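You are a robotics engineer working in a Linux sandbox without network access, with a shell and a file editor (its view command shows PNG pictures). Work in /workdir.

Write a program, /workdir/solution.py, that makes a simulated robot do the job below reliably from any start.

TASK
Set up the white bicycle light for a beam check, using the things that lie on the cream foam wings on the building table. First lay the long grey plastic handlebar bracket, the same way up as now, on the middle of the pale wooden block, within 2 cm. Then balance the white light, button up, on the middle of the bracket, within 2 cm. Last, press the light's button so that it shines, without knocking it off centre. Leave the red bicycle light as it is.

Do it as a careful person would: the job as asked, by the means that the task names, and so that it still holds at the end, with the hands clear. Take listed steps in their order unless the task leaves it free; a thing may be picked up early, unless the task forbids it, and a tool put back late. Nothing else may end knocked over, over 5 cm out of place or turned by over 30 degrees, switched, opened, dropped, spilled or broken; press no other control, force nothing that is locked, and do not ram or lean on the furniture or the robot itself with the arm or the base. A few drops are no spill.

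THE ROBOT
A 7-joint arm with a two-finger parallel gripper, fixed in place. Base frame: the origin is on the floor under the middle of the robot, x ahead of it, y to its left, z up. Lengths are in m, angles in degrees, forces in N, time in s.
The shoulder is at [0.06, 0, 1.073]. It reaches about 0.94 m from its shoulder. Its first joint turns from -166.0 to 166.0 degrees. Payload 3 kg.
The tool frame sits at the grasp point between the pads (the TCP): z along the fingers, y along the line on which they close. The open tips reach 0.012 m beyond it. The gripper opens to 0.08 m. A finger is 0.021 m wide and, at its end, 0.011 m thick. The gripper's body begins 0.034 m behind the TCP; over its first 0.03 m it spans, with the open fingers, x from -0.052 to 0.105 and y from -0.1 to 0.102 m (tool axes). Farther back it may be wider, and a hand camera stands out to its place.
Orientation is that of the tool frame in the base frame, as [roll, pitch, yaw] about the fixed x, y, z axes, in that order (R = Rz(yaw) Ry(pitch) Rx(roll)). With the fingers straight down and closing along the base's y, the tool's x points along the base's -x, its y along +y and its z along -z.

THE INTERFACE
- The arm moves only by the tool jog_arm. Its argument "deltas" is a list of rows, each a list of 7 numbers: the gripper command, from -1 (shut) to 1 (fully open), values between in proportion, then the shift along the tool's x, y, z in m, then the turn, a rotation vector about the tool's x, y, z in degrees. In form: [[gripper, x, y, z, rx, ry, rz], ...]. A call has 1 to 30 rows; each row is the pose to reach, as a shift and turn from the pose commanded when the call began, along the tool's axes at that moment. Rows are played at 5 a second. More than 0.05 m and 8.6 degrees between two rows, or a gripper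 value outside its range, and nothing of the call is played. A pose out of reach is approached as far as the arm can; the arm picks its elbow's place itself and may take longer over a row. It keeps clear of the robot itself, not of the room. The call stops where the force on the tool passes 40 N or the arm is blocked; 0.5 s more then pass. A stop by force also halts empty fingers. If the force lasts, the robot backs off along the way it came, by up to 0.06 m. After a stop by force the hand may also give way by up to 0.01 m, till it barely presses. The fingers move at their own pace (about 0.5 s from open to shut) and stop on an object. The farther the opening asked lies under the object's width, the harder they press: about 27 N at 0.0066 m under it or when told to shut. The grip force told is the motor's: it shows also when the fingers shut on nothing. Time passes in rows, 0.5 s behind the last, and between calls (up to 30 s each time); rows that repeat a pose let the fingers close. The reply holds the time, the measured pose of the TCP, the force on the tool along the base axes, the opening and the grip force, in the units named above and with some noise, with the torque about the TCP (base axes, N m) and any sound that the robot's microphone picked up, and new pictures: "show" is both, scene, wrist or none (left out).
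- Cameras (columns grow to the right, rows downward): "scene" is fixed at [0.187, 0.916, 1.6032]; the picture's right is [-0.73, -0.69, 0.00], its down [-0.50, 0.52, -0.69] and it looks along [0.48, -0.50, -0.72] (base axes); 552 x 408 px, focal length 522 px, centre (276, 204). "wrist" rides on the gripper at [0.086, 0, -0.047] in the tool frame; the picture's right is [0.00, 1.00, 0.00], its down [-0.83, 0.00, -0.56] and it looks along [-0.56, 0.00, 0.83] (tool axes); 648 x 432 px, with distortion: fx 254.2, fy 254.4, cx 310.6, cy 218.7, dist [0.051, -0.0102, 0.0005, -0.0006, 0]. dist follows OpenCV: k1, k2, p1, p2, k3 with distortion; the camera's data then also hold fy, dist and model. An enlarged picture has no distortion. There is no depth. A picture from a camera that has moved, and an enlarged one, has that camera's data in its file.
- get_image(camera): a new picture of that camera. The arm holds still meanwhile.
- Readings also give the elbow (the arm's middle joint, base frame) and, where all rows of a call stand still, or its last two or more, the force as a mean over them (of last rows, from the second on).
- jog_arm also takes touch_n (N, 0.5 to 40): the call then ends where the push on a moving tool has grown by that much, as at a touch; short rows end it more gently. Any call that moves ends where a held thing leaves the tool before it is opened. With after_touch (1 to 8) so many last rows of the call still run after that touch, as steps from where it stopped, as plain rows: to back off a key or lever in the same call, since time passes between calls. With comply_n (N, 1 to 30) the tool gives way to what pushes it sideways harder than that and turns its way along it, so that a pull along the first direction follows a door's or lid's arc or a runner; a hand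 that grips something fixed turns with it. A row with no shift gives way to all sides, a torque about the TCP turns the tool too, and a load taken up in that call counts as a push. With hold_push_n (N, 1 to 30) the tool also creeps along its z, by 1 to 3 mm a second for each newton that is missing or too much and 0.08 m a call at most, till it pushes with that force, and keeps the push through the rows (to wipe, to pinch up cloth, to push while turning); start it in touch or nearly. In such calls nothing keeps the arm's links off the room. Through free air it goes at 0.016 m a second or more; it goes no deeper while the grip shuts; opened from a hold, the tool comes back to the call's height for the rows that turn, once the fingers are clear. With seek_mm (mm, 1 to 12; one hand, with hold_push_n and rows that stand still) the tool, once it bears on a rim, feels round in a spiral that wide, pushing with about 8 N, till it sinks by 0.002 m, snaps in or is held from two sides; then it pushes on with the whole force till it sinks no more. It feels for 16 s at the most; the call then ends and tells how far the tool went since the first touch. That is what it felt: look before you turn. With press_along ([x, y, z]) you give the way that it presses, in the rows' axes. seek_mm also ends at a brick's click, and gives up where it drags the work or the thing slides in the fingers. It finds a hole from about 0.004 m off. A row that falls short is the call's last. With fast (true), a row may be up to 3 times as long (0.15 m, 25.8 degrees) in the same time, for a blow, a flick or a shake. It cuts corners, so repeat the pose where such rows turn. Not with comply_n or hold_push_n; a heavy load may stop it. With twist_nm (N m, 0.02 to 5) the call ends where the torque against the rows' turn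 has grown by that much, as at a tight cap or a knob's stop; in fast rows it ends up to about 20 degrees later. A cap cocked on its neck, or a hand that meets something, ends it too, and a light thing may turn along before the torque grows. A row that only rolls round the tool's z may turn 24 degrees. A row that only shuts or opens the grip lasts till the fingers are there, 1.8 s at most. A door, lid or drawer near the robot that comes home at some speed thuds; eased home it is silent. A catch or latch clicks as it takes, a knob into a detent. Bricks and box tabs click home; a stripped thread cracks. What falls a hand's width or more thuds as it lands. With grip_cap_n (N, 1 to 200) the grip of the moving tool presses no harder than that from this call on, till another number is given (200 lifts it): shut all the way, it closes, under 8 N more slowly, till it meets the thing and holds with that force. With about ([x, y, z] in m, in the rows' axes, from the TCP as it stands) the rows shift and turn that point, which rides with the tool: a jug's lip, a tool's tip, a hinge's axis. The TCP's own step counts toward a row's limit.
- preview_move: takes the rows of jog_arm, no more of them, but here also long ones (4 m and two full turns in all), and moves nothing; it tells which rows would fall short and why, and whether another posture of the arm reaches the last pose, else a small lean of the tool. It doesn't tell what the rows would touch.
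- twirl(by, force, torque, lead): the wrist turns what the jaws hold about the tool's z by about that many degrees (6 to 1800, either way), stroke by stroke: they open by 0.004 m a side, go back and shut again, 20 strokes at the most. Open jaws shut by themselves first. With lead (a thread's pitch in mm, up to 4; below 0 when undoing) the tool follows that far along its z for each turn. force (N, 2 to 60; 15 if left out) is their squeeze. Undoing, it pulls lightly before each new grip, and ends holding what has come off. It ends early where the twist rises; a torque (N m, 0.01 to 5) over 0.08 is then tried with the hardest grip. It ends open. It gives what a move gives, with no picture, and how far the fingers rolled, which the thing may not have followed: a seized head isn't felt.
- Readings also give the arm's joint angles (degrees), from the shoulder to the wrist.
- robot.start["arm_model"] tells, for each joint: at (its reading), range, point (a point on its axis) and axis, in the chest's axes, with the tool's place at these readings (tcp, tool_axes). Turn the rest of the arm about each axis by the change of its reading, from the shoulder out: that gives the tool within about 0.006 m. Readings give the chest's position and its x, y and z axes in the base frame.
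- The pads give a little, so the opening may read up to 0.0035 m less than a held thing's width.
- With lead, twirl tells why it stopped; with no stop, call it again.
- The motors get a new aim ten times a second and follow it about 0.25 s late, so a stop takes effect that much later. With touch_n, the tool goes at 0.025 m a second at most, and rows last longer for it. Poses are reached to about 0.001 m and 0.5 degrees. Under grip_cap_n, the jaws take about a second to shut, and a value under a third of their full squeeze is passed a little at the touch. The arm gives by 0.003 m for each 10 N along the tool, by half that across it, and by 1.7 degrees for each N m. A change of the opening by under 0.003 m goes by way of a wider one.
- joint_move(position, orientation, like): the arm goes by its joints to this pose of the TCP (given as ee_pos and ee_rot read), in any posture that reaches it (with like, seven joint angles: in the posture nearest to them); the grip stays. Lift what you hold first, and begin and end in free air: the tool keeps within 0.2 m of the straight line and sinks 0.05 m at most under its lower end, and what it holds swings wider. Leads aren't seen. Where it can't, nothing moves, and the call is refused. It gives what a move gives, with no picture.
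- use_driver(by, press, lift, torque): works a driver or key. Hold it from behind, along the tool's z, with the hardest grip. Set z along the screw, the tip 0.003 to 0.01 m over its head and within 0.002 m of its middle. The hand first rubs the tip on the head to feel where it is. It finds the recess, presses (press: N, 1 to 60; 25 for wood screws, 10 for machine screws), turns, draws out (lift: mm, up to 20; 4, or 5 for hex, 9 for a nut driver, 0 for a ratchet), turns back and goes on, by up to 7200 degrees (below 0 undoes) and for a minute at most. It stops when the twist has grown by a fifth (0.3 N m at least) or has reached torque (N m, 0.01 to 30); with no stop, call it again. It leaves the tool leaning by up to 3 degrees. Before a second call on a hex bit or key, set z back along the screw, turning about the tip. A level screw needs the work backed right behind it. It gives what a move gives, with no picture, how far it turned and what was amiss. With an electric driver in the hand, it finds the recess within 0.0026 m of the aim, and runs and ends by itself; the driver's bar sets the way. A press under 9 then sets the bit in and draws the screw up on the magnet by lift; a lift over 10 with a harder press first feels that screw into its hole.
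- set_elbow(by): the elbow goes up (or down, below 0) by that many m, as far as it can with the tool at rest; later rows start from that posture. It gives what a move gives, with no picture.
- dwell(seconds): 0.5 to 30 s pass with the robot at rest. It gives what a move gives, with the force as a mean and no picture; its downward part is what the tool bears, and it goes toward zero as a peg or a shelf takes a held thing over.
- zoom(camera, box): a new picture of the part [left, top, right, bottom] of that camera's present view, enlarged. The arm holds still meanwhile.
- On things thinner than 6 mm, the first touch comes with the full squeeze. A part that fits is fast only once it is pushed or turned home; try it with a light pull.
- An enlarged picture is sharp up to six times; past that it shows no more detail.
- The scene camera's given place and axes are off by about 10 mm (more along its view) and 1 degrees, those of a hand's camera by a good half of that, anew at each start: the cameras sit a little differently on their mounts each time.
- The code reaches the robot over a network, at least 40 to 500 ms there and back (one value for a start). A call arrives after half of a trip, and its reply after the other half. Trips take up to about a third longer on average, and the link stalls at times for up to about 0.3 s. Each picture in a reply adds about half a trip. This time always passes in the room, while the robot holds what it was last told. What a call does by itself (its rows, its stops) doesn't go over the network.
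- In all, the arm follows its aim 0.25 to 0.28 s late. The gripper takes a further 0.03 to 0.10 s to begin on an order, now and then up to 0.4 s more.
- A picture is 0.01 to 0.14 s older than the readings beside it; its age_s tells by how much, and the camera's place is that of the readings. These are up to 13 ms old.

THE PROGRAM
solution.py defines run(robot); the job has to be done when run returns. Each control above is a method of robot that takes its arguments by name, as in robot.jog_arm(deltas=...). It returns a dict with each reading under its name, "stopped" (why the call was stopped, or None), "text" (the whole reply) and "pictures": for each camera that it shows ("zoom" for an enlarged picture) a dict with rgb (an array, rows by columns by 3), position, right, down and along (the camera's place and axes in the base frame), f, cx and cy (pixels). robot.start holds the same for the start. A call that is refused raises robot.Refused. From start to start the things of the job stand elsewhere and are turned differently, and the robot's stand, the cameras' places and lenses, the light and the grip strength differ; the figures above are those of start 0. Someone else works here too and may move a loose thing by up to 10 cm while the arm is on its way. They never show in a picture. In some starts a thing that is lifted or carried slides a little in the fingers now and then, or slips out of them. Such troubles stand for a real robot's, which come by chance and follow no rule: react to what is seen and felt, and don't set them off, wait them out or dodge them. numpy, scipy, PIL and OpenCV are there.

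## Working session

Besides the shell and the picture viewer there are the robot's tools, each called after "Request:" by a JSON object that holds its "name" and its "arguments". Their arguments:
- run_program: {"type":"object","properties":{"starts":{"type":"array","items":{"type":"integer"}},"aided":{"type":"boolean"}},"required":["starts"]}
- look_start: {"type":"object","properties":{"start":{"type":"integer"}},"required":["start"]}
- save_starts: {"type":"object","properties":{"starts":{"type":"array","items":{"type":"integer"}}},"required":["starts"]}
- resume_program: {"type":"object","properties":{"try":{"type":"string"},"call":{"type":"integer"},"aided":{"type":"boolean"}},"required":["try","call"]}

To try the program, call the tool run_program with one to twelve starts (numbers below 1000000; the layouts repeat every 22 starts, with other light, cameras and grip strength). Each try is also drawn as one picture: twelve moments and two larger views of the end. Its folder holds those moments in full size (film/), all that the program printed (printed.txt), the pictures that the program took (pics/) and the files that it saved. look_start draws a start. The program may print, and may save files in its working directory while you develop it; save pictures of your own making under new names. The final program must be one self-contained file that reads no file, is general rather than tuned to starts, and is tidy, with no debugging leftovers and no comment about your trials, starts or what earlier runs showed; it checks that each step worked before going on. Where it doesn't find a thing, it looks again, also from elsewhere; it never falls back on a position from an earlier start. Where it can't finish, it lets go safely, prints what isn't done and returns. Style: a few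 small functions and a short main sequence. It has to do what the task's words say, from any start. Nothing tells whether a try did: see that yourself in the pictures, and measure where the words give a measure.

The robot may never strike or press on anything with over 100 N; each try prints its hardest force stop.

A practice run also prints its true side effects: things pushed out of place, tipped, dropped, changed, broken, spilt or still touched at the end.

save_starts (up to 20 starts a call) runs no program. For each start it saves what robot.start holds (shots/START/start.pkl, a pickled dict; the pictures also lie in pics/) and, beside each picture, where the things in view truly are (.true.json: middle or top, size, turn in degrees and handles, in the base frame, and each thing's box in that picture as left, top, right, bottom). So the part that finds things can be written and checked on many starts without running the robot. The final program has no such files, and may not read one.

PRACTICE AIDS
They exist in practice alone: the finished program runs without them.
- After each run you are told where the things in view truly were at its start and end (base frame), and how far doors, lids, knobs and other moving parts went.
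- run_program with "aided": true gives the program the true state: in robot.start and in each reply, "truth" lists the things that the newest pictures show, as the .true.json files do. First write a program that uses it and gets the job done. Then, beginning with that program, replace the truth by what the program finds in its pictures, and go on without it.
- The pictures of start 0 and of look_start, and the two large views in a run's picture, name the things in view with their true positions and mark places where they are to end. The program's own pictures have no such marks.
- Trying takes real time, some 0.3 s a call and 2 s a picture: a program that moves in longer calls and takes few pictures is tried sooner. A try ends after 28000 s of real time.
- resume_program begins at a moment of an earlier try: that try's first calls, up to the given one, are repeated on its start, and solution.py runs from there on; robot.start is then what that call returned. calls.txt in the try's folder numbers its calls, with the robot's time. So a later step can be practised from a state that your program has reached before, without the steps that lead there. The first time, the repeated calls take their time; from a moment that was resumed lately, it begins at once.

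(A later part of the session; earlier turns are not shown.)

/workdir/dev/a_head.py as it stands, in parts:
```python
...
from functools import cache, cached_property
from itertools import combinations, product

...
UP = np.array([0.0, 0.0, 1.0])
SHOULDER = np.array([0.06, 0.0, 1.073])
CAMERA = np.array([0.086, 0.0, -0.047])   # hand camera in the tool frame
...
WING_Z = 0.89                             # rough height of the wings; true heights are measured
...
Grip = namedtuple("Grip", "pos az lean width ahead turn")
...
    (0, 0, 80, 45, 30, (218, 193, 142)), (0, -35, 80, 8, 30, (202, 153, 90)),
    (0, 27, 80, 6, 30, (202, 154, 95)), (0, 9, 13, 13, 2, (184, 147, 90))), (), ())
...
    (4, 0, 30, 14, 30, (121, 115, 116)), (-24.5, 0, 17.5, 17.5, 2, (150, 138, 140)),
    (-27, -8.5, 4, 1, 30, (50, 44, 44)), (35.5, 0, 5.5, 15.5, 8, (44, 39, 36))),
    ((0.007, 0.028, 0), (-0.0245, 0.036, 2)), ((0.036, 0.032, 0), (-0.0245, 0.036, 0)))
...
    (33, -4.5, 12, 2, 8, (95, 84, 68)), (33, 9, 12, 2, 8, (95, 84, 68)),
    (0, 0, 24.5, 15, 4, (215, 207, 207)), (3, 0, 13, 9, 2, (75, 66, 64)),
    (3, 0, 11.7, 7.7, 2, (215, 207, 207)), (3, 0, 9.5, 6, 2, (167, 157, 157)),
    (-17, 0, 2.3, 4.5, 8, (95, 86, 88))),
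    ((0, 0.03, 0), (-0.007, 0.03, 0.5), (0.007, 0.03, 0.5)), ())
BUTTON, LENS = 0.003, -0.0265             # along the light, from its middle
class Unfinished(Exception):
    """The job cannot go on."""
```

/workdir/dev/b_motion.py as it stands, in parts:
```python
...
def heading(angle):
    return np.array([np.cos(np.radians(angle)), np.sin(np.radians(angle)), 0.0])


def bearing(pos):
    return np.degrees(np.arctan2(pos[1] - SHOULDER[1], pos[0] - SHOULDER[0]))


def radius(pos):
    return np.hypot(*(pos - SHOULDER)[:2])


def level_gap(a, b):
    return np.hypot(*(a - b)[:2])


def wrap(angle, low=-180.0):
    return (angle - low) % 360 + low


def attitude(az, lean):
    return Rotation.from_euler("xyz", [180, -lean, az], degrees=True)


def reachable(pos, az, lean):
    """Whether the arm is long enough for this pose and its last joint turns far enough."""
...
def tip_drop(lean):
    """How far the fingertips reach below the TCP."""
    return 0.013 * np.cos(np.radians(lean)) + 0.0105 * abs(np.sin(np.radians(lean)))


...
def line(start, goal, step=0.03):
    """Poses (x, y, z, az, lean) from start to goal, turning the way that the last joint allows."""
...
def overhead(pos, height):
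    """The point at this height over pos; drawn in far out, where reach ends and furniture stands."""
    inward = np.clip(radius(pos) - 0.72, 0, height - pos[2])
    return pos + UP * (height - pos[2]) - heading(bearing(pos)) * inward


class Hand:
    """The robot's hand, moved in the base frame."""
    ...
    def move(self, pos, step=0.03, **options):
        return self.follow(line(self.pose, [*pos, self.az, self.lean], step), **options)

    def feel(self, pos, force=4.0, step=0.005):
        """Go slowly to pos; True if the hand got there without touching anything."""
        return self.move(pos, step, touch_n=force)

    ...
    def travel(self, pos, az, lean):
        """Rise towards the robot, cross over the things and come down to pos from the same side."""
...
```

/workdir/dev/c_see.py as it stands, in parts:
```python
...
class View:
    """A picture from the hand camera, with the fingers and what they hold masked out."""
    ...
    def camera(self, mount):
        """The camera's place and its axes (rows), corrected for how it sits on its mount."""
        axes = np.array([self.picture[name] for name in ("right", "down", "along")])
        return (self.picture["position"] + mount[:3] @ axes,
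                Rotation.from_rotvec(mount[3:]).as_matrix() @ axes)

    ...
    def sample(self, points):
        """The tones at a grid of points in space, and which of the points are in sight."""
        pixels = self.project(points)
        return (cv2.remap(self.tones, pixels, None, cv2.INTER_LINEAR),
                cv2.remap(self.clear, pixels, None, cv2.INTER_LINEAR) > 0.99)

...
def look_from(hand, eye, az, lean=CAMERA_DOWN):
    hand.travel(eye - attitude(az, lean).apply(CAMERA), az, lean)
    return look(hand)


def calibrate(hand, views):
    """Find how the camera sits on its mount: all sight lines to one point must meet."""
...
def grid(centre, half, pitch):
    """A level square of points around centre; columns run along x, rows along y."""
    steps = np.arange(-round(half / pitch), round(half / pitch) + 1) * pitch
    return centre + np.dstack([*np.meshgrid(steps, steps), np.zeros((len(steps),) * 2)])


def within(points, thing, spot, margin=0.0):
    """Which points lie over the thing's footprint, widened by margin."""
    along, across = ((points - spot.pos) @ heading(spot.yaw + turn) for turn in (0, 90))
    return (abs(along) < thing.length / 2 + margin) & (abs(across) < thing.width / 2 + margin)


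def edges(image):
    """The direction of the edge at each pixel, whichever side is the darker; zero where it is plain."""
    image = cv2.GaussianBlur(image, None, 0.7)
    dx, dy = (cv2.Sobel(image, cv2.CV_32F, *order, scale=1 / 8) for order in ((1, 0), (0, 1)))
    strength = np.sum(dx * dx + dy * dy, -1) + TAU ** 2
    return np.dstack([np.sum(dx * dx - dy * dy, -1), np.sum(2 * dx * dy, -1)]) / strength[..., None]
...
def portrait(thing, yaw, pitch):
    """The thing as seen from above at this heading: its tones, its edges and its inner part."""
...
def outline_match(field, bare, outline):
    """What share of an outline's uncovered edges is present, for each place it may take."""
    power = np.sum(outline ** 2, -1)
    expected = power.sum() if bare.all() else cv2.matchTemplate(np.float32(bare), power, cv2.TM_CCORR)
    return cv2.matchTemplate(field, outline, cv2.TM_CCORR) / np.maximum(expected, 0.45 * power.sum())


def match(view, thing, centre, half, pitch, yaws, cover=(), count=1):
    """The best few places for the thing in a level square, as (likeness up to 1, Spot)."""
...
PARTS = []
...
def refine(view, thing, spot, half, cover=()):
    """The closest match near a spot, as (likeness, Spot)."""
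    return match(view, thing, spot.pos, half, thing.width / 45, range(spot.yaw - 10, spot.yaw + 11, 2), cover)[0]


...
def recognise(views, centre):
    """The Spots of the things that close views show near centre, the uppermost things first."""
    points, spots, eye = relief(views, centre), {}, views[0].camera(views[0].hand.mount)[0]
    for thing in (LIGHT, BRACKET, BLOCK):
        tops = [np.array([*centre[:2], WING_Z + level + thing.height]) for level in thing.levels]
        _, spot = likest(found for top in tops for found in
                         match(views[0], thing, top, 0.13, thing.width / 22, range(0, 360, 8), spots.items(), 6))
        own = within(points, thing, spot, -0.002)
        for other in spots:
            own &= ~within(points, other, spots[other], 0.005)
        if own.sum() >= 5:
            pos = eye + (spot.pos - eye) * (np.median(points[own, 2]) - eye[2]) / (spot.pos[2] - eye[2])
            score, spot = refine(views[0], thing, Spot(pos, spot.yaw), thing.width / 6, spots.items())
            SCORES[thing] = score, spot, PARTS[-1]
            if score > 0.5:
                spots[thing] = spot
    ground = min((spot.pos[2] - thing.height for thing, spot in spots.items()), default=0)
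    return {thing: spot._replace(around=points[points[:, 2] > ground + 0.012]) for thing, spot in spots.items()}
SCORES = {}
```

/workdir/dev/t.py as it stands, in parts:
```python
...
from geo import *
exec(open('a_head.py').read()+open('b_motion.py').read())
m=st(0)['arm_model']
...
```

```bash
cd /workdir/dev && python3 - <<'E'
s=open('c_see.py').read()
s=s.replace('''    hand.travel(eye - attitude(az, lean).apply(CAMERA), az, lean)
    return look(hand)
''','''    """Take a picture with the camera at eye; far out, the hand feels its way there."""
    pos = eye - attitude(az, lean).apply(CAMERA)
    beyond = max(0, radius(eye) - 0.8)
    hand.travel(pos - heading(bearing(eye)) * beyond, az, lean)
    if beyond:
        hand.feel(pos, 8, step=0.02)
    return look(hand)
''')
s=s.replace("            if score > 0.5:\n","            if score > 0.52:\n")
s+='''

def inspect(hand, thing, pos):
    """Look at pos from straight above and from two sides; the Spots of the things there."""
    out = bearing(pos)
    eye = SHOULDER + heading(out) * np.clip(radius(pos) - 0.015, 0.51, 0.885)
    eye[2] = pos[2] + 0.15 + thing.length / 4
    views, top = [look_from(hand, eye, out)], hand.pos
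    for side in (-150, 150):
        hand.move(top + heading(out + side) * 0.06)
        views.append(look(hand))
    calibrate(hand, views)
    return recognise(views, pos)


def survey(hand, shift=0):
    """Overlapping pictures from high up, around the place that the scene camera watches."""
    scene = hand.robot.start["pictures"]["scene"]
    aim = shift + bearing(scene["position"] + scene["along"] * (WING_Z - scene["position"][2]) / scene["along"][2])
    if not hand.holding:
        hand.open_to(0)
    views = [look_from(hand, SHOULDER + heading(aim + swing) * reach + UP * 0.13, aim + swing + turn, lean)
             for swing, reach, turn, lean in ((20, 0.57, -80, 30), (-8, 0.57, -80, 30), (-27, 0.68, 0, 40),
                                              (-9, 0.71, 0, 40), (9, 0.71, 0, 40), (27, 0.68, 0, 40))]
    calibrate(hand, views)
    return views


def sightings(views, thing):
    """Places at which two of the views show something like the thing, the likeliest first."""
    found = []
    for view in views:
        eye, axes = view.camera(view.hand.mount)
        centre = eye + axes[2] * (WING_Z + thing.height - eye[2]) / axes[2][2]
        found += [(view, *hit) for hit in match(view, thing, centre, 0.33, thing.width / 20, range(0, 360, 10), (), 10)]
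    pairs = [(score1 + score2, one.pos) for (view1, score1, one), (view2, score2, two) in combinations(found, 2)
             if view1 is not view2 and level_gap(one.pos, two.pos) < 0.015 and radius(one.pos) < 1]
    places = []
    for score, pos in sorted(pairs, key=lambda pair: -pair[0]):
        if score > 0.8 and all(level_gap(pos, place) > 0.05 for place in places):
            places.append(pos)
            RANKS.append((thing.name, round(score, 2), pos.round(3)))
    return places[:3]
RANKS = []


def find(hand, thing, known, hints):
    """Look closely for the thing at the hints, then all around; note what is seen in known."""
    wider = (pos for shift in (-12, 12) for pos in sightings(survey(hand, shift), thing))
    for pos in chain(hints, wider):
        for _ in range(3):
            spots = inspect(hand, thing, pos)
            known.update({other: spot for other, spot in spots.items() if level_gap(spot.pos, pos) < 0.045})
            if thing not in spots:
                break
            if known.get(thing) is spots[thing]:
                return
            pos = spots[thing].pos
    raise Unfinished(f"the {thing.name} is not to be seen the right way up")


def still_there(hand, thing, spot):
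    """Whether the part of the thing's outline that is in sight lies where it did."""
    pitch = thing.width / 30
    outline = portrait(thing, spot.yaw % 360, pitch)[1]
    image, seen = look(hand).sample(grid(spot.pos, len(outline) // 2 * pitch + 0.005, pitch))
    seen = cv2.erode(np.uint8(seen), np.ones((3, 3))) > 0
    PARTS.append(outline_match(edges(image) * seen[..., None], seen, outline).max())
    return PARTS[-1] > 0.28


def shines(hand, spot):
    """Whether the light's lens is as bright as its white top; unlit, it is in the shade."""
    eye = spot.pos + heading(spot.yaw) * (LENS - 0.05) + UP * 0.14
    eye -= heading(bearing(eye)) * max(0, radius(eye) - 0.925)
    hand.open_to(0.08)
    view = look_from(hand, eye, bearing(eye))
    _, spot = refine(view, LIGHT, spot, 0.008)
    axes = np.array([heading(spot.yaw), heading(spot.yaw + 90), UP])
    top = view.sample(spot.pos + grid(np.zeros(3), 0.012, 0.001) @ axes)[0][..., 0]
    lens = view.sample(spot.pos + grid(np.array([LENS - 0.004, 0, -0.008]), 0.005, 0.0005) @ axes)[0][..., 0]
    PARTS.append((np.median(lens, 0).max(), np.percentile(top, 80), np.median(lens, 0).round(2)))
    return np.median(lens, 0).max() > np.percentile(top, 80) - 0.02
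'''
open('c_see.py','w').write(s)
s=open('a_head.py').read()
s=s.replace("from itertools import combinations, product","from itertools import chain, combinations, product")
open('a_head.py','w').write(s)
E
cat > d_job.py <<'E'


# ---------------------------------------------------------------- handling

def least_lean(pos, az):
    """The smallest lean at which the hand reaches pos and the air over it, or None."""
    return next((lean for lean in sorted(range(-14, 41, 2), key=abs) if reachable(pos + UP * 0.04, az, lean)), None)


def opening_for(width, skew):
    return width + 0.018 + 0.0006 * max(0, abs(skew) - 14)


def crowding(grip, opening, points):
    """How surely (0 to 1) the open hand would meet raised points on its way down to the grip."""
    x, y, z = attitude(grip.az, grip.lean).inv().apply(points - grip.pos).T
    fingers = (abs(x) < 0.012) & (z < 0.01) & (abs(abs(y) - opening / 2 - 0.005) < 0.01 - 0.2 * z)
    body = ((abs(x) < 0.032) & (abs(y) < 0.103)) | ((abs(x - 0.025) < 0.085) & (abs(y) < 0.03))
    return 1 - np.exp(-np.sum(fingers | (body & (z < -0.024 - 0.35 * abs(x)))) / 8)


def plan_grip(thing, spot, places, widest_skew, liked_lean, failed):
    """The best (Grip, opening) in reach, or None: clear of other things, square on, leaning as
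    liked, with the strap behind, and unlike the grips that failed."""
    near = spot.around[np.linalg.norm(spot.around - spot.pos, axis=1) < 0.15]
    near, ranked = near[~within(near, thing, spot, 0.006)], []
    for (along, width, cost), turn, skew, lean, aside in product(
            places, (0, 180), range(-widest_skew, widest_skew + 1, 7), range(-15, 40, 5), (0, -0.004, 0.004)):
        az, opening = spot.yaw + turn + skew, opening_for(width, skew)
        pos = (spot.pos + heading(spot.yaw) * along + heading(az + 90) * aside
               + UP * (tip_drop(lean) + 0.002 - thing.height))
        if not reachable(pos + UP * 0.03, az, lean):
            continue
        grip = Grip(pos, az, lean, width, along if turn else -along, turn)
        cost += 8 * crowding(grip, opening, near) + (skew / 16) ** 2 + 200 * abs(aside)
        cost += max(0, liked_lean - lean) / 8 + abs(lean) / 40 + 1.5 * bool(thing.strap and not turn)
        cost += abs(wrap(az - bearing(pos), -309)) / 250
        cost += 30 * max(0, radius(pos + attitude(az, lean).apply([0.11, 0, -0.065])) - 0.88)
        for old in failed:
            if level_gap(old.pos, pos) < 0.02:
                cost += abs(lean) / 8 + 3 * (abs(wrap(2 * (az - old.az))) < 20 and abs(lean - old.lean) < 18)
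        ranked.append((cost, grip, opening))
    return min(ranked, key=lambda entry: entry[0])[1:] if ranked else None


def take(hand, grip):
    """From over the grip, feel down to it and close the fingers; True if the thing is held."""
    if hand.feel(overhead(grip.pos, grip.pos[2] + 0.028) * [0, 0, 1] + grip.pos * [1, 1, 0], step=0.02):
        hand.feel(grip.pos)
    if np.linalg.norm(hand.pos - grip.pos) < 0.007:
        hand.open_to(0)
        if abs(hand.width - grip.width) < 0.005:
            return True
    let_go(hand)
    return False


def let_go(hand):
    """Let a held thing settle between barely open fingers, then open them and rise."""
    if hand.holding:
        hand.open_to(hand.width + 0.005)
        hand.open_to(min(hand.width + 0.014, 0.08))
    hand.move(hand.pos + UP * 0.03, step=0.015)


def carry(hand, thing, grip, goal, known, strap):
    """Take the held thing over the goal (x, y, z, az, lean) as low as the things on the way allow,
    so that a slip does no harm. The strap hangs down this far along it. True if it is still held."""
    raised = [spot.around for other, spot in known.items() if other is not thing]
    raised.append(known[thing].around[~within(known[thing].around, thing, known[thing], 0.008)])
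    for other in known.keys() - {thing}:
        points = grid(known[other].pos, 0.1, 0.005)
        raised.append(points[within(points, other, known[other])])
    raised, path, heights = np.concatenate(raised), np.array([hand.pose, *line(hand.pose, goal)]), []
    for pose in path:
        middle = pose[:3] + heading(pose[3]) * grip.ahead
        along, across = ((raised - middle) @ heading(pose[3] + grip.turn + turn) for turn in (0, 90))
        under = (abs(across) < 0.033) & (abs(along - strap / 2) < (thing.length + strap) / 2 + 0.015)
        droop = np.clip(1.6 * (along - thing.length / 2), 0, 0.75 * strap)
        sag = thing.length / 2 * np.sin(np.radians(abs(pose[4] - grip.lean)))
        heights.append(max(grip.pos[2] + 0.028, np.max((raised[:, 2] + droop)[under], initial=0) + sag + 0.03))
    rows = np.arange(len(path))
    path[:, 2] = [np.max(heights - 0.02 * np.maximum(abs(rows - row) - 1, 0)) for row in rows]
    hand.follow([*line(hand.pose, path[0]), *path[1:]])
    return hand.holding


def lower(hand, pos, slack):
    """Lower the held thing until it rests, with the TCP no more than slack over pos."""
    if hand.pos[2] > pos[2] + slack + 0.02:
        hand.move(pos + UP * (slack + 0.01), step=0.015)
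    for force in (2.5, 3.5, 5.0):
        if not hand.holding or hand.feel(pos - UP * 0.008, force, step=0.004):
            return False
        if hand.pos[2] < pos[2] + slack:
            return True
    return False


def plan_release(grip, target, headings):
    """Hand pose that puts the held thing's middle on target, leaning as nearly as it was gripped."""
    poses = []
    for az, lean in product(headings, range(-15, 41)):
        pos = target - heading(az) * grip.ahead + UP * (tip_drop(grip.lean) + 0.002)
        if reachable(pos + UP * 0.06, az, lean) and reachable(pos + UP * 0.06 - heading(az) * 0.11, az, lean):
            poses.append((abs(lean - grip.lean) + abs(wrap(az - bearing(pos))) / 10, pos, az, lean))
    if not poses:
        raise Unfinished("the place for it is out of reach")
    return min(poses, key=lambda entry: entry[0])[1:]


def put(hand, thing, grip, base, known):
    """Bring the held thing in over the middle of base and set it down there."""
    for attempt in range(3):
        spot = known[base]
        headings = [bearing(spot.pos) - 5]
        if base is BRACKET:
            headings = [spot.yaw + turn + skew for turn in (0, 180) for skew in (0, -30, 30)]
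            headings = [az for az in headings[::3] if not 22 < wrap(az - bearing(spot.pos)) < 80] or headings
        pos, az, lean = plan_release(grip, spot.pos, headings)
        leading = thing.strap * (not grip.turn)
        for short, strap in [(0.11, thing.strap)] * bool(thing.strap and grip.turn) + [(0.055, leading)]:
            if not carry(hand, thing, grip, [*(pos - heading(az) * short), az, lean], known, strap):
                return
        if attempt or still_there(hand, base, spot):
            slack = 0.009 + thing.length / 2 * np.sin(np.radians(abs(lean - grip.lean)))
            if carry(hand, thing, grip, [*pos, az, lean], known, leading) and lower(hand, pos, slack):
                return let_go(hand)
        if not hand.holding:
            return
        find(hand, base, known, [spot.pos])
    raise Unfinished(f"the {thing.name} could not be set down on the {base.name}")


def draw_in(hand):
    """Pull a thing that is held by its end away from the edge of reach, and let it go."""
    start, out = hand.pos, bearing(hand.pos)
    turn = np.clip(wrap(2 * (out - hand.az)) / 2, -15, 15)
    hand.follow(line(hand.pose, [*(start + UP * 0.006 - heading(out) * 0.06), hand.az + turn, hand.lean], 0.012))
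    hand.feel(hand.pos - UP * 0.012, 2.5, step=0.003)
    let_go(hand)


def transfer(hand, thing, base, known, failed):
    """One try at moving the thing to the middle of base, and a look at where it then lies."""
    spot = known[thing]
    liked = least_lean(known[base].pos + UP * 0.035, bearing(known[base].pos)) or 0
    firm = plan_grip(thing, spot, thing.grips, 21, liked, failed)
    plan = firm or plan_grip(thing, spot, thing.ends, 35, 0, failed)
    if not plan:
        raise Unfinished(f"the {thing.name} is out of reach")
    grip, opening = plan
    hand.open_to(opening)
    hand.travel(overhead(grip.pos, grip.pos[2] + 0.05), grip.az, grip.lean)
    seen = still_there(hand, thing, spot) or any(level_gap(old.pos, grip.pos) < 0.02 for old in failed)
    if not (seen and take(hand, grip)):
        failed.append(grip)
        return find(hand, thing, known, [spot.pos])
    if firm:
        put(hand, thing, grip, base, known)
    else:
        draw_in(hand)
    last = hand.pos + heading(hand.az) * grip.ahead
    last[2] = known[base].pos[2] + thing.height if level_gap(last, known[base].pos) < 0.08 else spot.pos[2]
    find(hand, thing, known, [last, spot.pos])


def press(hand, spot, force):
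    """Press the light's button straight down, with the lowest edge of the closed fingers."""
    button = spot.pos + heading(spot.yaw) * BUTTON + UP * 0.002
    headings = sorted((spot.yaw + turn for turn in range(0, 360, 45)),
                      key=lambda az: abs(wrap(az - bearing(button))) + 90 * bool((az - spot.yaw) % 180))
    az, lean = next(((az, lean) for az in headings if (lean := least_lean(button + UP * 0.016, az)) is not None),
                    (bearing(button), 40))
    edge = 0.012 * np.sin(np.radians(lean)) - 0.009 * np.cos(np.radians(lean)) * np.clip(lean / 8, -1, 1)
    pos = button + UP * tip_drop(lean) - heading(az) * edge
    hand.open_to(0)
    hand.travel(pos + UP * 0.012, az, lean)
    hand.feel(pos - UP * 0.008, force, step=0.002)
    hand.move(pos + UP * 0.04, step=0.015)


# ---------------------------------------------------------------- the job

def centred(known, thing, base, tolerance):
    offset = known[thing].pos - known[base].pos
    return np.hypot(*offset[:2]) < tolerance and abs(offset[2] - thing.height) < 0.009


def stack(hand, thing, base, known):
    """Move the thing until it is seen to lie on the middle of base."""
    failed = []
    for attempt in range(10):
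        if centred(known, thing, base, 0.009 if attempt < 3 else 0.016):
            return
        transfer(hand, thing, base, known, failed)
    raise Unfinished(f"the {thing.name} does not lie on the middle of the {base.name}")


def run(robot):
    hand, known = Hand(robot), {}
    try:
        views = survey(hand)
        for thing in (BLOCK, LIGHT, BRACKET):
            find(hand, thing, known, sightings(views, thing))
        stack(hand, BRACKET, BLOCK, known)
        stack(hand, LIGHT, BRACKET, known)
        for force in (5, 5, 6, 7):
            if shines(hand, known[LIGHT]):
                break
            press(hand, known[LIGHT], force)
            find(hand, LIGHT, known, [known[LIGHT].pos])
        print('END', centred(known, BRACKET, BLOCK, 0.018), centred(known, LIGHT, BRACKET, 0.018))
    except Unfinished as reason:
        print("Not done:", reason)
E
sed -i 's/hand.feel(overhead(grip.pos, grip.pos\[2\] + 0.028) \* \[0, 0, 1\] + grip.pos \* \[1, 1, 0\], step=0.02)/hand.feel(grip.pos + UP * 0.028, step=0.02)/' d_job.py
cat > z_log.py <<'E'

import pickle, sys, re, builtins
_log = open('log.txt', 'w'); _T = {}; _tag = ['']
_N = {'wooden block': ('spruce block', .009), 'bracket': ('handlebar bracket', .008), 'white light': ('white bicycle light', .0085)}
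def print(*a):
    _log.write(' '.join(str(x) for x in a) + '\n'); _log.flush()
    if a and a[0] == 'Not done:': builtins.print(*a)
def _err(thing, spot):
    t = _T.get(_N[thing.name][0])
    if not t: return ''
    return 'err %s %d tilt %d' % (np.int32(np.round((spot.pos - t['centre'] - UP * _N[thing.name][1]) * 1e3)), wrap(spot.yaw - t['yaw']), t['tilt'])
_follow, _open = Hand.follow, Hand.open_to
def follow(s, path, **o):
    ok = _follow(s, path, **o); r = s.reply; who = sys._getframe(1)
    while who.f_code.co_name in ('move', 'feel'): who = who.f_back
    heard = re.findall(r'heard[^\n]*', r['text'])
    print('go', '%5.1f' % r['clock'], who.f_code.co_name, np.round(path[-1][:3], 3), 'az', round(s.az), 'ln', round(s.lean), 'e', np.round((s.pos - path[-1][:3]) * 1e3).astype(int), 'w', r['grip_width'],
          'zmax %.3f' % max(p[2] for p in path) if who.f_code.co_name == 'carry' else '', '' if ok else 'STOP ' + (r['stopped'] or 'short')[17:45], heard or '')
    return ok
def open_to(s, w):
    _open(s, w); print('open', round(w, 3), s.width, s.reply['grip_force'], re.findall(r'heard[^\n]*', s.reply['text']) or '')
Hand.follow, Hand.open_to = follow, open_to
def look(hand):
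    r = hand.robot.get_image(camera='wrist'); _T.clear(); _T.update({x['name']: x for x in r.get('truth', [])}); who = sys._getframe(1)
    while who.f_code.co_name in ('look_from', '<listcomp>'): who = who.f_back
    with open('data.pkl', 'ab') as f:
        pickle.dump(dict(tag=who.f_code.co_name, pic=r['pictures']['wrist'], truth=r.get('truth', []), ee_pos=hand.pos, ee_rot=hand.reply['ee_rot'], width=hand.width, holding=hand.holding, mount=hand.mount, clock=hand.reply['clock']), f)
    return View(hand, r['pictures']['wrist'])
def _wrap(name, after):
    f = globals()[name]
    def g(*a):
        out = f(*a); after(out, *a); return out
    globals()[name] = g
def _rec(out, views, centre):
    print('SEE', ' | '.join('%s %d/%d %s %d %s' % (t.name[:5], p[0] * 100, p[1] * 100, sp.pos.round(3), sp.yaw, _err(t, sp)) if t in out else '(%s %d/%d)' % (t.name[:5], p[0] * 100, p[1] * 100) for t, (sc, sp, p) in SCORES.items() if sc > 0.42 or t in out)); SCORES.clear()
_wrap('recognise', _rec)
def _sig(out, views, thing):
    print('SIGHT', thing.name, *['%.2f %s' % (s, p[:2]) for _, s, p in RANKS[:3]]); RANKS.clear()
_wrap('sightings', _sig)
_wrap('still_there', lambda out, h, t, s: print('STILL', t.name, out, '%.2f' % PARTS[-1], _err(t, s)))
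_wrap('shines', lambda out, h, s: print('SHINES', out, '%.2f %.2f' % PARTS[-1][:2]))
_wrap('plan_grip', lambda out, t, s, pl, sk, lk, f: print('GRIP', out and '%s az %d skew %d turn %d lean %d ahead %.3f crowd %.2f' % (out[0].pos.round(3), out[0].az, wrap(out[0].az - s.yaw - out[0].turn), out[0].turn, out[0].lean, out[0].ahead, crowding(*out, s.around[~within(s.around, t, s, 0.006)].tolist() or [[0, 0, 0]])), 'liked', lk))
E
cd .. && cat > mk.sh <<'E'
cd /workdir; cat dev/a_head.py dev/b_motion.py dev/c_see.py dev/d_job.py dev/z_log.py > solution.py; python3 -c "import ast;ast.parse(open('solution.py').read())"
E
cat > g.sh <<'E'
for f in "$@"; do echo "== $f"; grep -E '^(SEE|SIGHT|STILL|SHINES|GRIP|END|Not|open 0 )|STOP|heard|carry' $f/log.txt | sed 's/  */ /g; s/STOP.*on the tool chan.*/TOUCH/; s/\[ /[/g' | cut -c1-200; done
E
sh mk.sh
```

```text
(no output)
```

Request:
{"name": "run_program", "arguments": {"starts": [7], "aided": true}}

```text
start 7: the program ran to its end; ended at 171 s after 91 calls; force stops 0; side effects: none; picture: runs/015_start7/film.png
truly, at the start (base frame, m): handlebar bracket middle [0.493, 0.682, 0.9], turned -90.0 degrees; spruce block middle [0.807, 0.468, 0.897], turned 93.0 degrees; white bicycle light middle [0.522, 0.329, 0.903], turned 164.0 degrees; white light button middle [0.519, 0.331, 0.912], slid to -0.0 (shut 0.0, open 0.001); blue battery pack middle [0.393, 0.329, 0.915], turned -96.0 degrees; balance lead middle [0.302, 0.324, 0.911], turned to -0.1 degrees (shut -80.0, open 80.0); black battery lead middle [0.317, 0.331, 0.898], turned to -0.3 degrees (shut -70.0, open 70.0); rubber strap middle [0.471, 0.348, 0.896], turned to 0.2 degrees (shut -85.0, open 85.0); red battery lead middle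 [0.314, 0.345, 0.9], turned to -0.5 degrees (shut -70.0, open 70.0); black battery lead middle [0.279, 0.366, 0.902], turned to 0.0 degrees (shut -80.0, open 80.0)
truly, at the end (base frame, m): handlebar bracket middle [0.493, 0.682, 0.9], turned -90.0 degrees; spruce block middle [0.807, 0.468, 0.897], turned 93.0 degrees; white bicycle light middle [0.522, 0.329, 0.903], turned 164.0 degrees; white light button middle [0.519, 0.331, 0.912], slid to -0.0 (shut 0.0, open 0.001); rubber strap middle [0.827, 0.631, 0.896], turned to 0.2 degrees (shut -85.0, open 85.0); rubber strap middle [0.471, 0.348, 0.896], turned to 0.2 degrees (shut -85.0, open 85.0); red bicycle light middle [0.772, 0.65, 0.9], turned 0.0 degrees; foam wing middle [0.389, 0.432, 0.884], turned -90.0 degrees; white battery pack middle [0.444, 0.489, 0.904], turned -88.0 degrees; blue battery pack middle [0.393, 0.329, 0.915], turned -96.0 degrees; fibreboard building board middle [0.473, 0.555, 0.874], turned -90.0 degrees; black battery lead middle [0.363, 0.479, 0.892], turned to -0.4 degrees (shut -70.0, open 70.0); blue battery pack middle [0.403, 0.607, 0.914], turned -94.0 degrees; foam wing middle [0.385, 0.688, 0.883], turned -90.0 degrees; balance lead middle [0.327, 0.485, 0.9], turned to -0.9 degrees (shut -80.0, open 80.0); black battery lead middle [0.317, 0.331, 0.898], turned to -0.3 degrees (shut -70.0, open 70.0)
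truly, parts that move: white light button slides from 0 (shut) to 1 (open) mm: -0 at the start, -0 to -0 on the way, -0 at the end; balance lead turns from -80 (shut) to 80 (open) degrees: -0.1 at the start, -0.9 to -0.1 on the way, -0.9 at the end; black battery lead turns from -70 (shut) to 70 (open) degrees: -0.3 at the start, -0.3 to -0.3 on the way, -0.3 at the end; rubber strap turns from -85 (shut) to 85 (open) degrees: 0.2 at the start, 0.2 to 0.2 on the way, 0.2 at the end; red battery lead turns from -70 (shut) to 70 (open) degrees: -0.5 at the start, -0.6 to -0.2 on the way, -0.5 at the end; black battery lead turns from -80 (shut) to 80 (open) degrees: 0 at the start, 0 to 0 on the way, 0 at the end; black battery lead turns from -70 (shut) to 70 (open) degrees: -0.4 at the start, -0.4 to -0.4 on the way, -0.4 at the end; balance lead turns from -80 (shut) to 80 (open) degrees: -0.9 at the start, -0.9 to -0.9 on the way, -0.9 at the end
Not done: the white light is not to be seen the right way up
```

```bash
cd /workdir; sh g.sh runs/015_start7
```

```text
== runs/015_start7
open 0 0.0 28.8 
SIGHT wooden block 1.68 [0.806 0.469]
SEE woode 82/67 [0.806 0.469 0.906] 92 err [-1 1 0] -1 tilt 3
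SIGHT white light 1.00 [0.842 0.415]
SEE woode 68/64 [0.807 0.47 0.906] 92 err [0 2 0] -1 tilt 3
open 0 0.0 28.0 
SIGHT white light 0.97 [0.843 0.415]
SEE woode 67/60 [0.808 0.469 0.906] 92 err [1 1 0] -1 tilt 3
open 0 0.0 28.6 
SIGHT white light 0.97 [0.843 0.413]
SEE woode 67/62 [0.808 0.47 0.906] 92 err [1 2 0] -1 tilt 3
Not done: the white light is not to be seen the right way up
```

```bash
cd /workdir; cat dev/a_head.py dev/b_motion.py
```

```text
"""Lay the bracket on the wooden block, balance the white light on it and switch the light on."""
from collections import namedtuple
from functools import cache, cached_property
from itertools import chain, combinations, product

import cv2
import numpy as np
from scipy.optimize import least_squares
from scipy.spatial.transform import Rotation

UP = np.array([0.0, 0.0, 1.0])
SHOULDER = np.array([0.06, 0.0, 1.073])
CAMERA = np.array([0.086, 0.0, -0.047])   # hand camera in the tool frame
CAMERA_DOWN = 34                          # the lean at which that camera looks straight down
WING_Z = 0.89                             # rough height of the wings; true heights are measured
TRAVEL_Z = 1.0                            # the hand passes over everything on the wings here

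# A Spot is the middle of a thing's top, the heading of its length, and raised points around it.
Spot = namedtuple("Spot", "pos yaw around", defaults=[np.zeros((0, 3))])
# A Grip is a hand pose, the width gripped, how far the thing's middle lies ahead of the TCP,
# and the thing's heading from the hand's.
Grip = namedtuple("Grip", "pos az lean width ahead turn")

# A Thing's look from above is painted on the wing's colour as patches, in mm: (x, y, half length,
# half width, squareness, colour). It rests on the wing or at one of its other levels. Grips and
# ends are places for the fingers: (distance along it, width, dislike).
Thing = namedtuple("Thing", "name length width height strap levels tone patches grips ends")
WING = (222, 212, 188)
BLOCK = Thing("wooden block", 0.16, 0.09, 0.018, 0, (0,), 1, (
    (0, 0, 80, 45, 30, (218, 193, 142)), (0, -35, 80, 8, 30, (202, 153, 90)),
    (0, 27, 80, 6, 30, (202, 154, 95)), (0, 9, 13, 13, 2, (184, 147, 90))), (), ())
BRACKET = Thing("bracket", 0.085, 0.036, 0.019, 0, (0, 0.018), 0, (
    (4, 0, 30, 14, 30, (121, 115, 116)), (-24.5, 0, 17.5, 17.5, 2, (150, 138, 140)),
    (-27, -8.5, 4, 1, 30, (50, 44, 44)), (35.5, 0, 5.5, 15.5, 8, (44, 39, 36))),
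    ((0.007, 0.028, 0), (-0.0245, 0.036, 2)), ((0.036, 0.032, 0), (-0.0245, 0.036, 0)))
LIGHT = Thing("white light", 0.05, 0.031, 0.017, 0.08, (0, 0.018, 0.04), 0, (
    (33, -4.5, 12, 2, 8, (95, 84, 68)), (33, 9, 12, 2, 8, (95, 84, 68)),
    (0, 0, 24.5, 15, 4, (215, 207, 207)), (3, 0, 13, 9, 2, (75, 66, 64)),
    (3, 0, 11.7, 7.7, 2, (215, 207, 207)), (3, 0, 9.5, 6, 2, (167, 157, 157)),
    (-17, 0, 2.3, 4.5, 8, (95, 86, 88))),
    ((0, 0.03, 0), (-0.007, 0.03, 0.5), (0.007, 0.03, 0.5)), ())
BUTTON, LENS = 0.003, -0.0265             # along the light, from its middle


class Unfinished(Exception):
    """The job cannot go on."""

# ---------------------------------------------------------------- arm
# An attitude of the hand is (az, lean): the heading of its camera side, and how far the fingers
# point that way from straight down. The fingers always close along a level line.

def heading(angle):
    return np.array([np.cos(np.radians(angle)), np.sin(np.radians(angle)), 0.0])


def bearing(pos):
    return np.degrees(np.arctan2(pos[1] - SHOULDER[1], pos[0] - SHOULDER[0]))


def radius(pos):
    return np.hypot(*(pos - SHOULDER)[:2])


def level_gap(a, b):
    return np.hypot(*(a - b)[:2])


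def wrap(angle, low=-180.0):
    return (angle - low) % 360 + low


def attitude(az, lean):
    return Rotation.from_euler("xyz", [180, -lean, az], degrees=True)


def reachable(pos, az, lean):
    """Whether the arm is long enough for this pose and its last joint turns far enough."""
    axis = attitude(az, lean).apply(UP)
    wrist = pos - 0.207 * axis - SHOULDER
    along = wrist @ axis
    stretch = np.hypot(along, np.linalg.norm(wrist - along * axis) - 0.088)
    return stretch < 0.7145 and not 22 < wrap(az - bearing(pos)) < 80


def tip_drop(lean):
    """How far the fingertips reach below the TCP."""
    return 0.013 * np.cos(np.radians(lean)) + 0.0105 * abs(np.sin(np.radians(lean)))


def posture(model, pos, az, lean):
    """Joint angles for a pose, with the elbow up and every joint off its stops."""
    joints = list(zip(np.array(model["point"]) + UP * SHOULDER[2], np.array(model["axis"])))
    tool = Rotation.from_matrix(np.transpose(model["tool_axes"]))

    def miss(angles):
        tcp, turn = np.array(model["tcp"]) + UP * SHOULDER[2], tool
        for (point, axis), change in list(zip(joints, angles - model["at"]))[::-1]:
            step = Rotation.from_rotvec(axis * change, degrees=True)
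            tcp, turn = point + step.apply(tcp - point), step * turn
        twist = (turn * attitude(az, lean).inv()).as_rotvec(degrees=True)
        return [*(tcp - pos) * 1000, *twist, angles[2] / 100]

    low, high = np.transpose(model["range"]) + [[4], [-4]]
    low[3] = 27
    seed = [bearing(pos), 25, 0, 95, 0, 60 - lean, wrap(bearing(pos) - az - 180, -230)]
    return least_squares(miss, np.clip(seed, low + 1, high - 1), bounds=(low, high), max_nfev=40).x


def line(start, goal, step=0.03):
    """Poses (x, y, z, az, lean) from start to goal, turning the way that the last joint allows."""
    start, goal = np.array(start, float), np.array(goal, float)
    twists = [wrap(pose[3] - bearing(pose[:3]), -309) for pose in (start, goal)]
    goal[3] = start[3] + twists[1] - twists[0] + wrap(bearing(goal[:3]) - bearing(start[:3]))
    span = goal - start
    count = int(max(np.linalg.norm(span[:3]) / step, np.hypot(*span[3:]) / 7.5)) + 1
    return list(np.linspace(start, goal, count + 1)[1:])


def overhead(pos, height):
    """The point at this height over pos; drawn in far out, where reach ends and furniture stands."""
    inward = np.clip(radius(pos) - 0.72, 0, height - pos[2])
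    return pos + UP * (height - pos[2]) - heading(bearing(pos)) * inward


class Hand:
    """The robot's hand, moved in the base frame."""

    def __init__(self, robot):
        self.robot, self.reply, self.opening = robot, robot.start, 0.08
        self.mount = np.zeros(6)   # error of the hand camera: shift and turn in its own axes
        self.views = []            # the first pictures, from which that error is found

    pos = property(lambda self: np.array(self.reply["ee_pos"]))
    az = property(lambda self: self.reply["ee_rot"][2])
    lean = property(lambda self: -self.reply["ee_rot"][1])
    pose = property(lambda self: np.array([*self.pos, self.az, self.lean]))
    width = property(lambda self: self.reply["grip_width"])
    holding = property(lambda self: self.opening == 0 and self.width > 0.01)

    def follow(self, path, **options):
        """Pass through the poses; True if nothing stopped the hand."""
        path = [*path, path[-1]]
        for first in range(0, len(path), 30):
            back = Rotation.from_euler("xyz", self.reply["ee_rot"], degrees=True).inv()
            part = path[first:first + 30]
            rows = [[self.opening / 0.04 - 1, *back.apply(pose[:3] - self.pos),
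                     *(back * attitude(*pose[3:])).as_rotvec(degrees=True)] for pose in part]
            self.reply = self.robot.jog_arm(deltas=np.array(rows).tolist(), **options)
            if self.reply["stopped"] or np.linalg.norm(self.pos - part[-1][:3]) > 0.012:
                return False
        return True

    def move(self, pos, step=0.03, **options):
        return self.follow(line(self.pose, [*pos, self.az, self.lean], step), **options)

    def feel(self, pos, force=4.0, step=0.005):
        """Go slowly to pos; True if the hand got there without touching anything."""
        return self.move(pos, step, touch_n=force)

    def open_to(self, opening):
        self.opening = opening
        self.reply = self.robot.jog_arm(deltas=[[opening / 0.04 - 1, 0, 0, 0, 0, 0, 0]] * 3)

    def travel(self, pos, az, lean):
        """Rise towards the robot, cross over the things and come down to pos from the same side."""
        height = max(TRAVEL_Z, pos[2])
        if self.pos[2] < height - 0.015:
            self.move(overhead(self.pos, height))
        over = overhead(pos, height)
        like = posture(self.robot.start["arm_model"], over, az, lean)
        try:
            self.reply = self.robot.joint_move(position=over.tolist(), like=like.tolist(),
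                                               orientation=[180, float(-lean), float(wrap(az))])
        except self.robot.Refused:
            self.follow(line(self.pose, [*over, az, lean]))
        return level_gap(self.pos, over) < 0.03 and self.follow(line(self.pose, [*pos, az, lean]))
```

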